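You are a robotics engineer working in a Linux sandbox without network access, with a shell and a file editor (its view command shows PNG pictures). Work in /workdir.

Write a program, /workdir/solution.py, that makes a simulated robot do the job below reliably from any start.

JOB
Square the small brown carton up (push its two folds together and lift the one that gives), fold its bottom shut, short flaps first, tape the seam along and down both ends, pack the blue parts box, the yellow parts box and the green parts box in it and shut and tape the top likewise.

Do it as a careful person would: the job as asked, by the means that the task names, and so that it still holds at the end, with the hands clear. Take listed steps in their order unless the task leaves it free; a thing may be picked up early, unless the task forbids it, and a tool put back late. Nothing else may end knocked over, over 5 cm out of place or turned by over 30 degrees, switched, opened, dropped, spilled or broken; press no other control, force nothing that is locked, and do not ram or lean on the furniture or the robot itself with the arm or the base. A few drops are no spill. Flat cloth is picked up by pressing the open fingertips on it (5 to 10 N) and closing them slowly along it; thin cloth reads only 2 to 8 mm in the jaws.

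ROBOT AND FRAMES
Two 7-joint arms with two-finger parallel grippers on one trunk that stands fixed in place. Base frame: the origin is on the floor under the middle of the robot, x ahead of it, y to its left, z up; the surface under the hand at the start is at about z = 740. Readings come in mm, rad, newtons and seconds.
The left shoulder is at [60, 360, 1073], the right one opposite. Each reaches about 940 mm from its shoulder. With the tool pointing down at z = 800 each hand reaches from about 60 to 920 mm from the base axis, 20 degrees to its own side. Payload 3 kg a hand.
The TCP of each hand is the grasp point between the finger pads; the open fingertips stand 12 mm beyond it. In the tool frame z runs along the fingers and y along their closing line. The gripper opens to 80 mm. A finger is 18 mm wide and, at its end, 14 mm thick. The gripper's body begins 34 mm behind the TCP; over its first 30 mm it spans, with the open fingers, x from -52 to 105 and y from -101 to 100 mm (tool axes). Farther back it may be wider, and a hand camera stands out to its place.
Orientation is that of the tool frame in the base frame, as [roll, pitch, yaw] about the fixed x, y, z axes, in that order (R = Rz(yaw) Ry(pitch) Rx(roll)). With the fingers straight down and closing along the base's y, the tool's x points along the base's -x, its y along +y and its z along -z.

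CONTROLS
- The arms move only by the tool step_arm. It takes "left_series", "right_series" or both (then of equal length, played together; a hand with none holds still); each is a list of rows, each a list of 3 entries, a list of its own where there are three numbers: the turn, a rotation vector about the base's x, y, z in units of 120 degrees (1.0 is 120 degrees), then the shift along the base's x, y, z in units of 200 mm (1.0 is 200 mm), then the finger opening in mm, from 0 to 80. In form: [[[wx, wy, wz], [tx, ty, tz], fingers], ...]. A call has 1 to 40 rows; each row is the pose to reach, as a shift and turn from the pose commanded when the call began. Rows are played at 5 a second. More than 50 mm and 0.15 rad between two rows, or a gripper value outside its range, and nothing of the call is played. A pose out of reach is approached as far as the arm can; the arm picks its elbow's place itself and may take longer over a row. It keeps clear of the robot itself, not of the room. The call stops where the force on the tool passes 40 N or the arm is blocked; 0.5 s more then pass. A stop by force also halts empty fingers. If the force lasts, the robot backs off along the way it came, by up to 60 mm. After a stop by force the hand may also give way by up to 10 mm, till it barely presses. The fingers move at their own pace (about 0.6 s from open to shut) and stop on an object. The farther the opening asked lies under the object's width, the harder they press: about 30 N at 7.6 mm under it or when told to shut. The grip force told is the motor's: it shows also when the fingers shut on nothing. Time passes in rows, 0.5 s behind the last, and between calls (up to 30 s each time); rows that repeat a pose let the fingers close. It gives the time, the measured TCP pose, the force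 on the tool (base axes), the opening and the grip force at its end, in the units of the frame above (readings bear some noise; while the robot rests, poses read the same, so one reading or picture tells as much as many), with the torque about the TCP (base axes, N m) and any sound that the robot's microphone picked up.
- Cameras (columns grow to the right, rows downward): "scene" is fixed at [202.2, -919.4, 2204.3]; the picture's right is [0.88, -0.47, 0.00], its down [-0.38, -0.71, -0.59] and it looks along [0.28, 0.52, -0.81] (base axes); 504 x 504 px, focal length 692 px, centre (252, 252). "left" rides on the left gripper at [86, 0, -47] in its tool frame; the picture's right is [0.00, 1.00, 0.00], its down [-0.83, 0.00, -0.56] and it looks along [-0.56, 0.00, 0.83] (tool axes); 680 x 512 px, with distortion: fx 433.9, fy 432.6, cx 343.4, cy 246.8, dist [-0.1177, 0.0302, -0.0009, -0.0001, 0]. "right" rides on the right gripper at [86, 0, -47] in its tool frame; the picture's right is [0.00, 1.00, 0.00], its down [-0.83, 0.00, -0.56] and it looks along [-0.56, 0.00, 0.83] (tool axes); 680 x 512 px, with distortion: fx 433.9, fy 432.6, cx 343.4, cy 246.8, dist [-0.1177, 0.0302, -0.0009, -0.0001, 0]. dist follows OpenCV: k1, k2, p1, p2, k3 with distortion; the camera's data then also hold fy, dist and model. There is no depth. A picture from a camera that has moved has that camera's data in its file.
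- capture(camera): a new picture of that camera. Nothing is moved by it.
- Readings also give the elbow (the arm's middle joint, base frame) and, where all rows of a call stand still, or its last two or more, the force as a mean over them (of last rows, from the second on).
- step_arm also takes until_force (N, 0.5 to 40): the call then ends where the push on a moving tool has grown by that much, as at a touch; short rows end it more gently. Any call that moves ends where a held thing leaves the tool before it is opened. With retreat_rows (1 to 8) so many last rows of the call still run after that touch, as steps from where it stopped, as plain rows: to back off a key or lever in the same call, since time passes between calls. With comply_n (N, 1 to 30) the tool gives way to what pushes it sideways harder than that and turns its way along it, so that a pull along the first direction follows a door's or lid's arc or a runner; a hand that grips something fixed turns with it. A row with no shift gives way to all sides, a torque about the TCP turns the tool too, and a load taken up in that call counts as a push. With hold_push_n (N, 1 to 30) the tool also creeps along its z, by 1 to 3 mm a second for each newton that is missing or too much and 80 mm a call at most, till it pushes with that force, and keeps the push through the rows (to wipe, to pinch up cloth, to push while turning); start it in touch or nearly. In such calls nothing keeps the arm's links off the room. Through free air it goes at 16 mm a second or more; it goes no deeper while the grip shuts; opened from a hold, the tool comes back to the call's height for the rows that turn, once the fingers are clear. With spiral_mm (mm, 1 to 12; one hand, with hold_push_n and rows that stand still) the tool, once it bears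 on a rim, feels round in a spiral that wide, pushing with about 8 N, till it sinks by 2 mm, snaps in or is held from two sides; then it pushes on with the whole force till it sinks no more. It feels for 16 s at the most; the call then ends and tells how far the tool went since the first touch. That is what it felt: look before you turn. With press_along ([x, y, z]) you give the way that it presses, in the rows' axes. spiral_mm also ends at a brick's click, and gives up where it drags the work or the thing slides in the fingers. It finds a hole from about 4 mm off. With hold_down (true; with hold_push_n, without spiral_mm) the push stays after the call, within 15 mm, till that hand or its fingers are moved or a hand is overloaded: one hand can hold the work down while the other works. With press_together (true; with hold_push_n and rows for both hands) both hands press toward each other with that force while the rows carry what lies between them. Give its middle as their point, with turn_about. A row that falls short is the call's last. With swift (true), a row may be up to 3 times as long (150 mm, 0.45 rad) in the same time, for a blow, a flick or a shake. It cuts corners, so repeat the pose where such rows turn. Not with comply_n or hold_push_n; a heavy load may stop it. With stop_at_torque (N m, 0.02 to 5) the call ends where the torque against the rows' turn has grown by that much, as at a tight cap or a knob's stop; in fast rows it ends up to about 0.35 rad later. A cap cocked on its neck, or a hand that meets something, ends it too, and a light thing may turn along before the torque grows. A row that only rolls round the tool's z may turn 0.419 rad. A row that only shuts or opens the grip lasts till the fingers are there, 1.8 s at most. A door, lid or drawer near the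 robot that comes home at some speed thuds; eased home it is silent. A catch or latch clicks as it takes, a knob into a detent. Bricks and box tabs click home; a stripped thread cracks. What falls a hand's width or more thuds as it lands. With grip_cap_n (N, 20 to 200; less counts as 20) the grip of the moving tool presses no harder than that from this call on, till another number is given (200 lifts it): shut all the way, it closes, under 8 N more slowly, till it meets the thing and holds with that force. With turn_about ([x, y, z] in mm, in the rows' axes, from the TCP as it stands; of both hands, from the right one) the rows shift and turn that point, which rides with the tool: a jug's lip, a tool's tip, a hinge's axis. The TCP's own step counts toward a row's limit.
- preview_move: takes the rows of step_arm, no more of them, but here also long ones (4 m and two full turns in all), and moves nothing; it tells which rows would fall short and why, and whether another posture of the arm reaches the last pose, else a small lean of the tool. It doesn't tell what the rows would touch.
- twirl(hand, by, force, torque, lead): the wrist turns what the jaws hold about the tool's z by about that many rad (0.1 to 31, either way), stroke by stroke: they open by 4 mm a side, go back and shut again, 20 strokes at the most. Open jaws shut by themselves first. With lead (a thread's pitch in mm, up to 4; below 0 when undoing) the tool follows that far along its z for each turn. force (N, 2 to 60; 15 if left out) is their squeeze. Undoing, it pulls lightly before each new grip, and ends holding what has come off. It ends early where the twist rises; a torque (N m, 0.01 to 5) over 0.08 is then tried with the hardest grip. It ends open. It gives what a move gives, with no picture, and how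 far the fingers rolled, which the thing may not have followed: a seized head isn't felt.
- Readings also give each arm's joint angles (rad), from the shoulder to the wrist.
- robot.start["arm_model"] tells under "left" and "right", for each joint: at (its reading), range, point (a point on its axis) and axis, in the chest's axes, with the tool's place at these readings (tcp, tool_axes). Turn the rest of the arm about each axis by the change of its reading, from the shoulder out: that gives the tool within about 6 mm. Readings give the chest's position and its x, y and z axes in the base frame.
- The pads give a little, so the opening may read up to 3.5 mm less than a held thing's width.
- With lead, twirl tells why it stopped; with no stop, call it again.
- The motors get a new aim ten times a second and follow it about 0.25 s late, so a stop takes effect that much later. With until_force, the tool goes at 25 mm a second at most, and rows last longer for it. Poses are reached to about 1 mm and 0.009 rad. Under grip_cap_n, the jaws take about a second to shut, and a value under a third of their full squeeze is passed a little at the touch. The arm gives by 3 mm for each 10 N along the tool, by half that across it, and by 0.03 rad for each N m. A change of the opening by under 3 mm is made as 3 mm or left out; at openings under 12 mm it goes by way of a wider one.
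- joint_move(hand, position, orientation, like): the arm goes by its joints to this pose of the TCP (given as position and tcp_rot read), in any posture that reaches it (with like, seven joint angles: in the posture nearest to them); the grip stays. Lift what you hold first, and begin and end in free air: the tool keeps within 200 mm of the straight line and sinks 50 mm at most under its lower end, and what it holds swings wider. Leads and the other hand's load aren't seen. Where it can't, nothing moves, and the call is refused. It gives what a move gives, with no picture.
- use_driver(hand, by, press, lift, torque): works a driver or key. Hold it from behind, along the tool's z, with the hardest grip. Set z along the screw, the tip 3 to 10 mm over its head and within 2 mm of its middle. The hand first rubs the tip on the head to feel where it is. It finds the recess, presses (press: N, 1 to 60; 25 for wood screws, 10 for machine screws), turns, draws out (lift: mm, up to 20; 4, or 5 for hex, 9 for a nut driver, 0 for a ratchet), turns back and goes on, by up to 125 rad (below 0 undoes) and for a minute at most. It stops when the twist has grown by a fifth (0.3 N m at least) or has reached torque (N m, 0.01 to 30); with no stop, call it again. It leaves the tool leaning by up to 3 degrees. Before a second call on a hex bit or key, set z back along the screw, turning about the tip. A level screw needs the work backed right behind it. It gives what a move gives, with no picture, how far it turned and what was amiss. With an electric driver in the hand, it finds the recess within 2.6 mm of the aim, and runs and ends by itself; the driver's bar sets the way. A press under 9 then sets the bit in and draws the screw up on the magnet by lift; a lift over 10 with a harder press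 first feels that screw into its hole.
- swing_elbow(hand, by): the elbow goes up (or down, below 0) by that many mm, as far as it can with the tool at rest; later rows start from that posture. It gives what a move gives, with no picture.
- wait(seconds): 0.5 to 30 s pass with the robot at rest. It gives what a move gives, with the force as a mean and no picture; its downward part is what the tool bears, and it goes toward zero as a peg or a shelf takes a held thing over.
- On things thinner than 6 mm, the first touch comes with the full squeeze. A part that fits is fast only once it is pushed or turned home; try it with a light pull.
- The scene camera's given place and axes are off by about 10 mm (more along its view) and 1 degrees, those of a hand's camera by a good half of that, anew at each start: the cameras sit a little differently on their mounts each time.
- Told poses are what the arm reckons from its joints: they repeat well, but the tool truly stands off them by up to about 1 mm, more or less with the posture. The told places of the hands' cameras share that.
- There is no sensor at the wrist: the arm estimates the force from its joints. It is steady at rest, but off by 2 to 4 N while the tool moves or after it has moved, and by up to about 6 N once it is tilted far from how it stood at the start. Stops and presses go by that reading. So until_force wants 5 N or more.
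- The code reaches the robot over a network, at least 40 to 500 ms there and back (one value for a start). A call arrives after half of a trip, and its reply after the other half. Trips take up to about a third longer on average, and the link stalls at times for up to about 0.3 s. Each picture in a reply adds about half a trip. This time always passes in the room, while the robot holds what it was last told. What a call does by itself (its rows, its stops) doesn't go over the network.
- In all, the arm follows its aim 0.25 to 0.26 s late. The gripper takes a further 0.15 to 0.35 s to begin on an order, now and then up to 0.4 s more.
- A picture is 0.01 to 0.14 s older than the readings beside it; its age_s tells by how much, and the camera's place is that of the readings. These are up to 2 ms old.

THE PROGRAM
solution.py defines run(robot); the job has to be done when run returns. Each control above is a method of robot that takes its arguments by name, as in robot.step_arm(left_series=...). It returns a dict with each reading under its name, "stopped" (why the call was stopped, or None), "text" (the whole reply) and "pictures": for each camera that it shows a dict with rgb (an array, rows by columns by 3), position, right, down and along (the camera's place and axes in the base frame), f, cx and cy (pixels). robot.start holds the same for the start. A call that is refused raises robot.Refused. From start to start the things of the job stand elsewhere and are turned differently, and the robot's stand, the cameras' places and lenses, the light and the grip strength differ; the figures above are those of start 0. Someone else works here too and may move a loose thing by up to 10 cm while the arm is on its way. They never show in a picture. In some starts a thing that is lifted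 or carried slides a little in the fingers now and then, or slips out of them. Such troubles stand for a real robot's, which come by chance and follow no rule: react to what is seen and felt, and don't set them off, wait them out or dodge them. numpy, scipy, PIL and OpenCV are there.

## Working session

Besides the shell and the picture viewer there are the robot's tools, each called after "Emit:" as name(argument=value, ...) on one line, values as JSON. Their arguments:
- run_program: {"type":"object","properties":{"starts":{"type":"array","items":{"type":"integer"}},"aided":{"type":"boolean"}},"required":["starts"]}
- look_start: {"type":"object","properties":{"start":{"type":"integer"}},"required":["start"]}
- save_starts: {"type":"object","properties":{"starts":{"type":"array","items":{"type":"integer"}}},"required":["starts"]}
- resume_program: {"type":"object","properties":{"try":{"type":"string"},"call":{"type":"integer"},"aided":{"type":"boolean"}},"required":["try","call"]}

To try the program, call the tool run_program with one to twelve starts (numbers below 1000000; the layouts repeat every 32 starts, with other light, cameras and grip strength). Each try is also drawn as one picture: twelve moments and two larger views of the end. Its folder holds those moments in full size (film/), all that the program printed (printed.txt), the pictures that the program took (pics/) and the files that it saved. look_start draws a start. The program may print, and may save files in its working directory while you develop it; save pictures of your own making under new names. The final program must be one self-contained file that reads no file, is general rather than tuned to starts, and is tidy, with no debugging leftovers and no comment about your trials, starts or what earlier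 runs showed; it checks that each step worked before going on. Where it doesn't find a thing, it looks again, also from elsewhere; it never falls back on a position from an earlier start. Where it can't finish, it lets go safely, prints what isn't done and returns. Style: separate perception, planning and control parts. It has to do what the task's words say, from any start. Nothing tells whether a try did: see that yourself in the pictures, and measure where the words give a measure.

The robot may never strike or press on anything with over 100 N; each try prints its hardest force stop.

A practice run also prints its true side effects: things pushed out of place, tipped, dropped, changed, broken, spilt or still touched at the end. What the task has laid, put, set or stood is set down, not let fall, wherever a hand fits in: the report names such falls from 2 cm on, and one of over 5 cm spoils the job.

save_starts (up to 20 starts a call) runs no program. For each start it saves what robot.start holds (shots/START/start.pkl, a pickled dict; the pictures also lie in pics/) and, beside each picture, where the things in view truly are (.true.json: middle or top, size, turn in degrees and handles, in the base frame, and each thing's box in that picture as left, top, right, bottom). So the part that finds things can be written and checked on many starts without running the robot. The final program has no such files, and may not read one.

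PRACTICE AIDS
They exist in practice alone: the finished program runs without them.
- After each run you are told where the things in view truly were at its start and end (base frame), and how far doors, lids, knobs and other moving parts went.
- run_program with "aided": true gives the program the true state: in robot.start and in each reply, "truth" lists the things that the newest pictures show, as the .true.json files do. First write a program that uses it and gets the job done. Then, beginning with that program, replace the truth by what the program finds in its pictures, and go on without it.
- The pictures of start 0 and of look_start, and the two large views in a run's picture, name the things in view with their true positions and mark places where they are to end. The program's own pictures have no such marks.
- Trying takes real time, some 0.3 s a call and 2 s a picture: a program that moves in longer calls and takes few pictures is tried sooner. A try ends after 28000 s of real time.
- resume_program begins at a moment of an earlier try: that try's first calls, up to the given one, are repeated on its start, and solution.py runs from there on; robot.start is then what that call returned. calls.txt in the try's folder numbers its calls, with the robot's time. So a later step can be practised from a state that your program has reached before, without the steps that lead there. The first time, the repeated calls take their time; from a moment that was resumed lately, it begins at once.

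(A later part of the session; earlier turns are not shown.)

```bash
cd /workdir; python3 dev/sheet.py 102 0.25; cp /tmp/m.png /tmp/m102.png; python3 dev/sheet.py 103 0.25; cp /tmp/m.png /tmp/m103.png; grep -H Trouble runs/10[0-3]_*/printed.txt | sed -E 's#runs/[0-9]+_start##; s#/printed.txt##'; cmp solution.py dev/final_ctx15a.py && echo same; grep -nE "open\(|pickle|truth|INFO|start [0-9]|trial|debug|TODO" solution.py; grep -n "print(" solution.py; head -5 runs/103_start264/calls.txt; grep -nE "left the tool|thud" runs/10[0-3]_*/calls.txt | cut -c1-200 | head -30
```

```text
231:Trouble in square_up: the held thing has slipped out.
233:Trouble in pack: the held thing has slipped out.
233:Trouble in pack: the held thing has slipped out.
233:Trouble in tape_seam: the held thing has slipped out.
234:Trouble in pack: the held thing has slipped out.
236:Trouble in pack: the held thing has slipped out.
241:Trouble in pack: the blue parts box is not where it was.
244:Trouble in pack: the held thing has slipped out.
245:Trouble in pack: the green parts box is not where it was.
247:Trouble in square_up: the held thing has slipped out.
247:Trouble in pack: the held thing has slipped out.
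248:Trouble in square_up: the yellow parts box is not where it was.
248:Trouble in pack: the held thing has slipped out.
251:Trouble in pack: the blue parts box is not where it was.
252:Trouble in pack: the green parts box is not where it was.
254:Trouble in square_up: the green parts box is not where it was.
256:Trouble in pack: the held thing has slipped out.
256:Trouble in pack: the held thing has slipped out.
260:Trouble in square_up: the green parts box is not where it was.
261:Trouble in square_up: the carton is not as it should be.
264:Trouble in tape_seam: the held thing has slipped out.
same
1465:def footprint(carton, margin):
1478:              place.points(rectangle((0, 150), (0, 150))), footprint(carton, 30),
1480:    return BoxPlanner(clutter, [flat.points(outline)], [], needed, footprint(carton, 8))
1485:    needed = [clamp_room(carton), hull(footprint(carton, 15), footprint(goal, 15))]
1486:    return BoxPlanner(clutter, [], [footprint(carton, 4)], needed, footprint(goal, 8))
1490:    return BoxPlanner(clutter, [], [footprint(carton, 4)], [], footprint(carton, 4))
1526:        print('Not done: ' + '; '.join(left) + '.' if left else 'Done.')
1560:        print(f'Trouble in {step.__name__}: {trouble}.')
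1 2.0 s step_arm
2 2.0 s capture
3 2.1 s capture
4 4.2 s step_arm
5 4.2 s capture
```

View /tmp/m102.png

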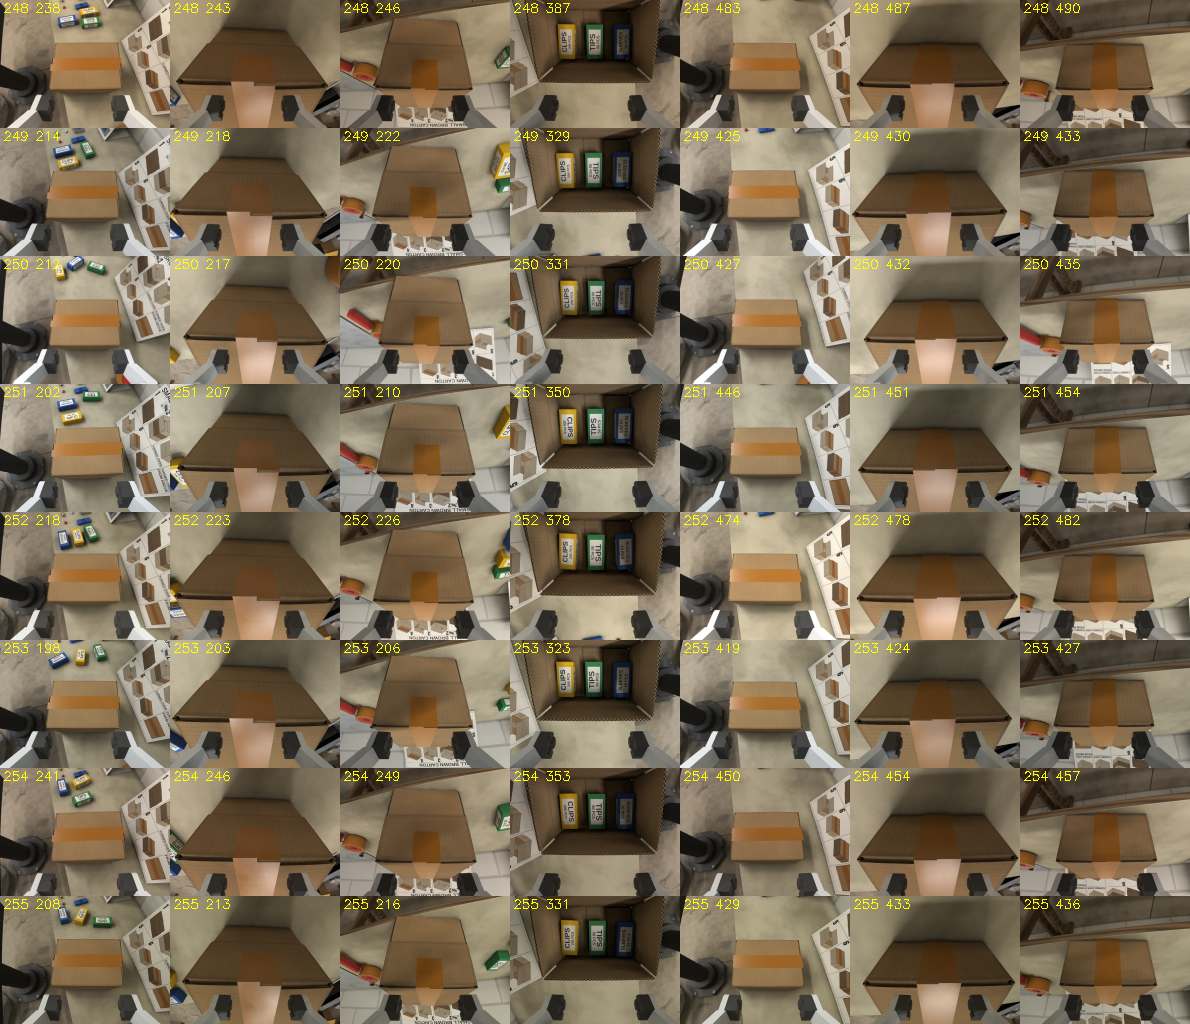

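View /tmp/m103.png

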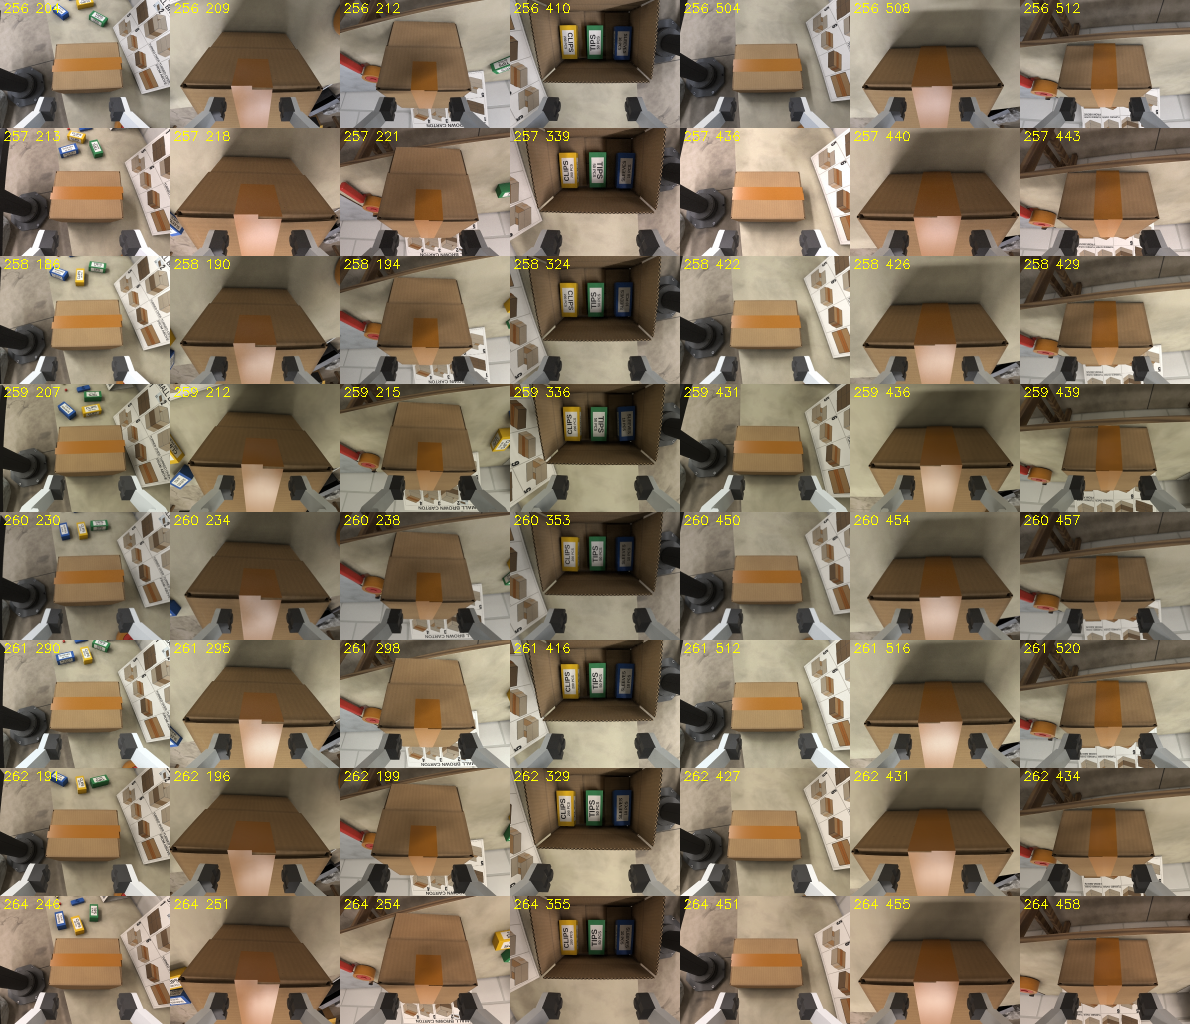

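View /workdir/runs/103_start264/film.png

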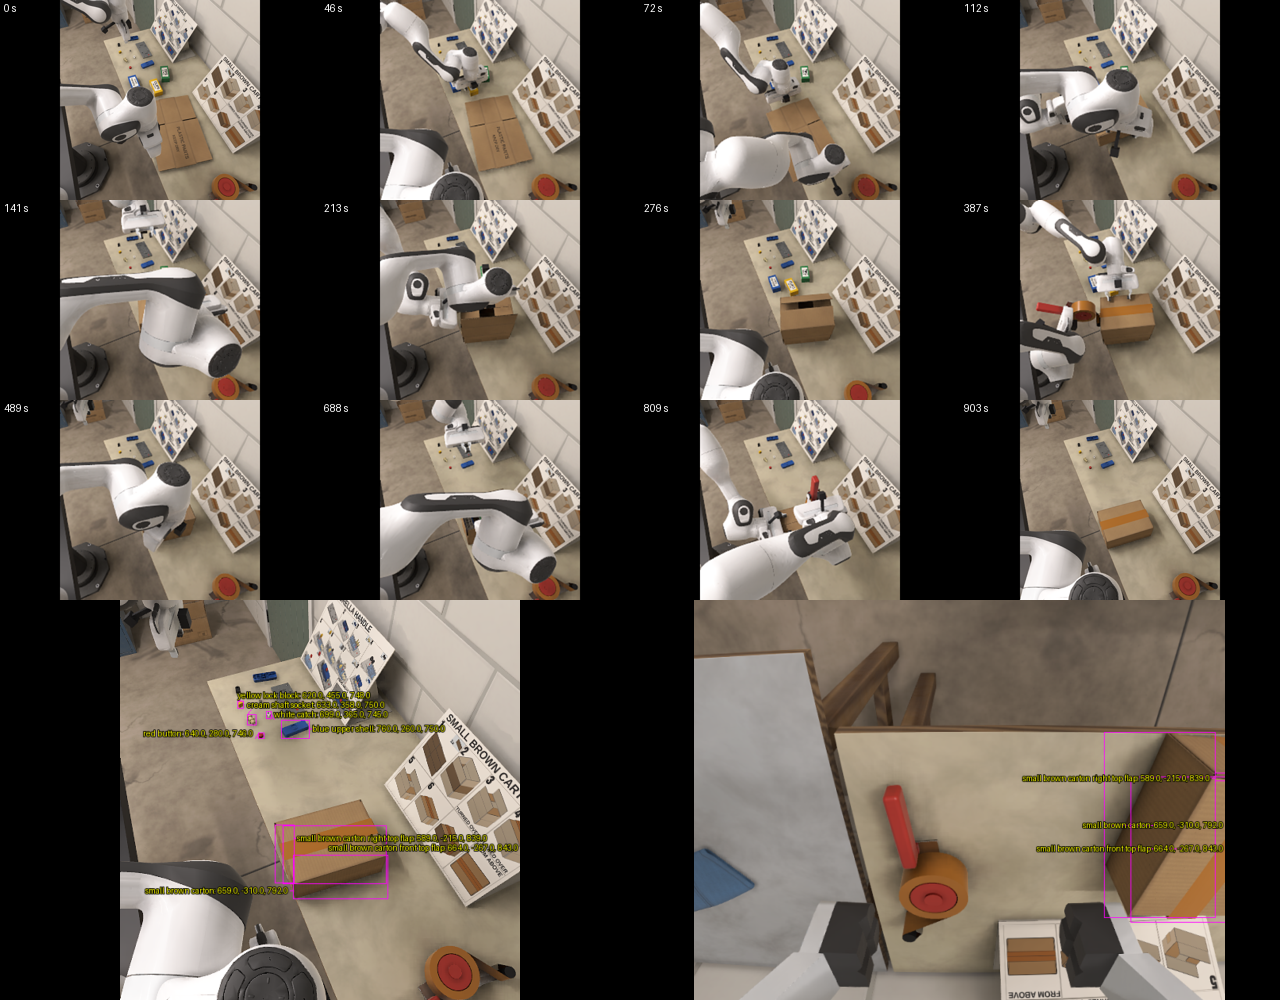

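```bash
cd /workdir; cat dev/pics.py | head -20; ls runs/103_start261/pics/*.png | sed 's#.*/##; s#.png##' | head -90 | tr '\n' ' '
```

```text
# usage: pics.py run cols scale names...   (montage of a try's own pictures)
import sys,glob,cv2,numpy as np
run,cols,sc=sys.argv[1],int(sys.argv[2]),float(sys.argv[3]); ims=[]
for n in sys.argv[4:]:
    r,n=n.split(':') if ':' in n else (run,n)
    for f in sorted(glob.glob(f'/workdir/runs/{r}*/pics/{int(n):03d}_*.png')):
        im=cv2.resize(cv2.imread(f),(int(680*sc),int(512*sc)),interpolation=cv2.INTER_AREA); cv2.putText(im,f.split('/')[-3][9:]+' '+f.split('/')[-1][:-4],(3,13),0,.45,(0,255,255),1); ims.append(im)
ims+=[ims[0]*0]*(-len(ims)%cols); cv2.imwrite('/tmp/m.png',np.vstack([np.hstack(ims[i:i+cols]) for i in range(0,len(ims),cols)])); print(len(ims),'ok')
000_left 000_right 000_scene 002_left 003_right 006_left 007_right 009_left 010_right 013_left 014_right 016_left 017_right 020_left 021_right 026_left 028_left 037_left 040_left 042_left 047_left 053_left 054_right 056_left 063_left 064_right 069_left 070_right 073_left 074_right 082_left 091_left 092_right 095_left 096_right 098_left 099_right 102_left 103_right 105_left 106_right 108_left 109_right 115_left 118_left 126_left 128_left 130_left 138_left 142_left 143_right 145_left 151_left 152_right 155_left 156_right 159_left 160_right 167_left 174_left 175_right 178_right 190_left 191_right 195_left 200_left 201_right 205_left 210_left 211_right 217_right 228_left 229_right 232_right 240_left 241_right 246_left 247_right 251_right 253_right 256_right 259_right 276_right 278_right 284_right 289_left 290_right 295_right 298_right 302_left 
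```

```bash
cd /workdir; python3 dev/pics.py 103_start261 5 0.37 53 54 56 63 64 69 70 73 74 82 91 92 95 96 98 142 143 151 152 160
```

```text
20 ok
```

View /tmp/m.png

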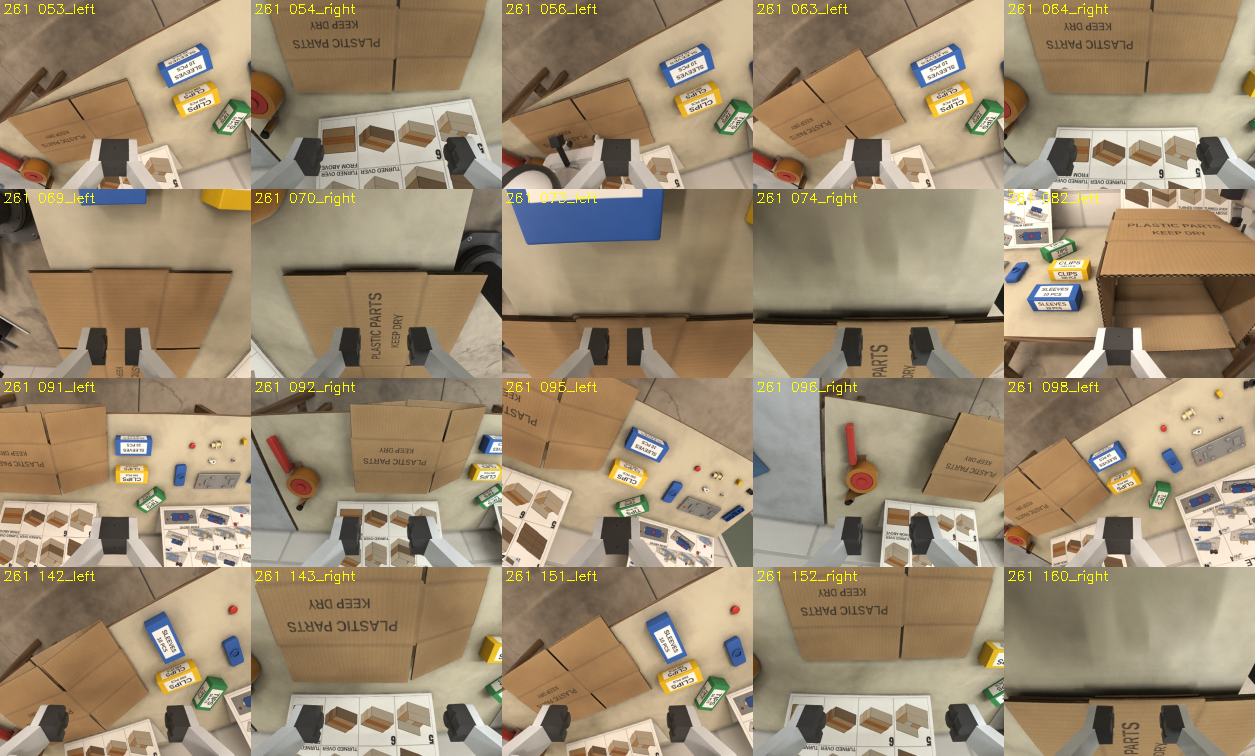

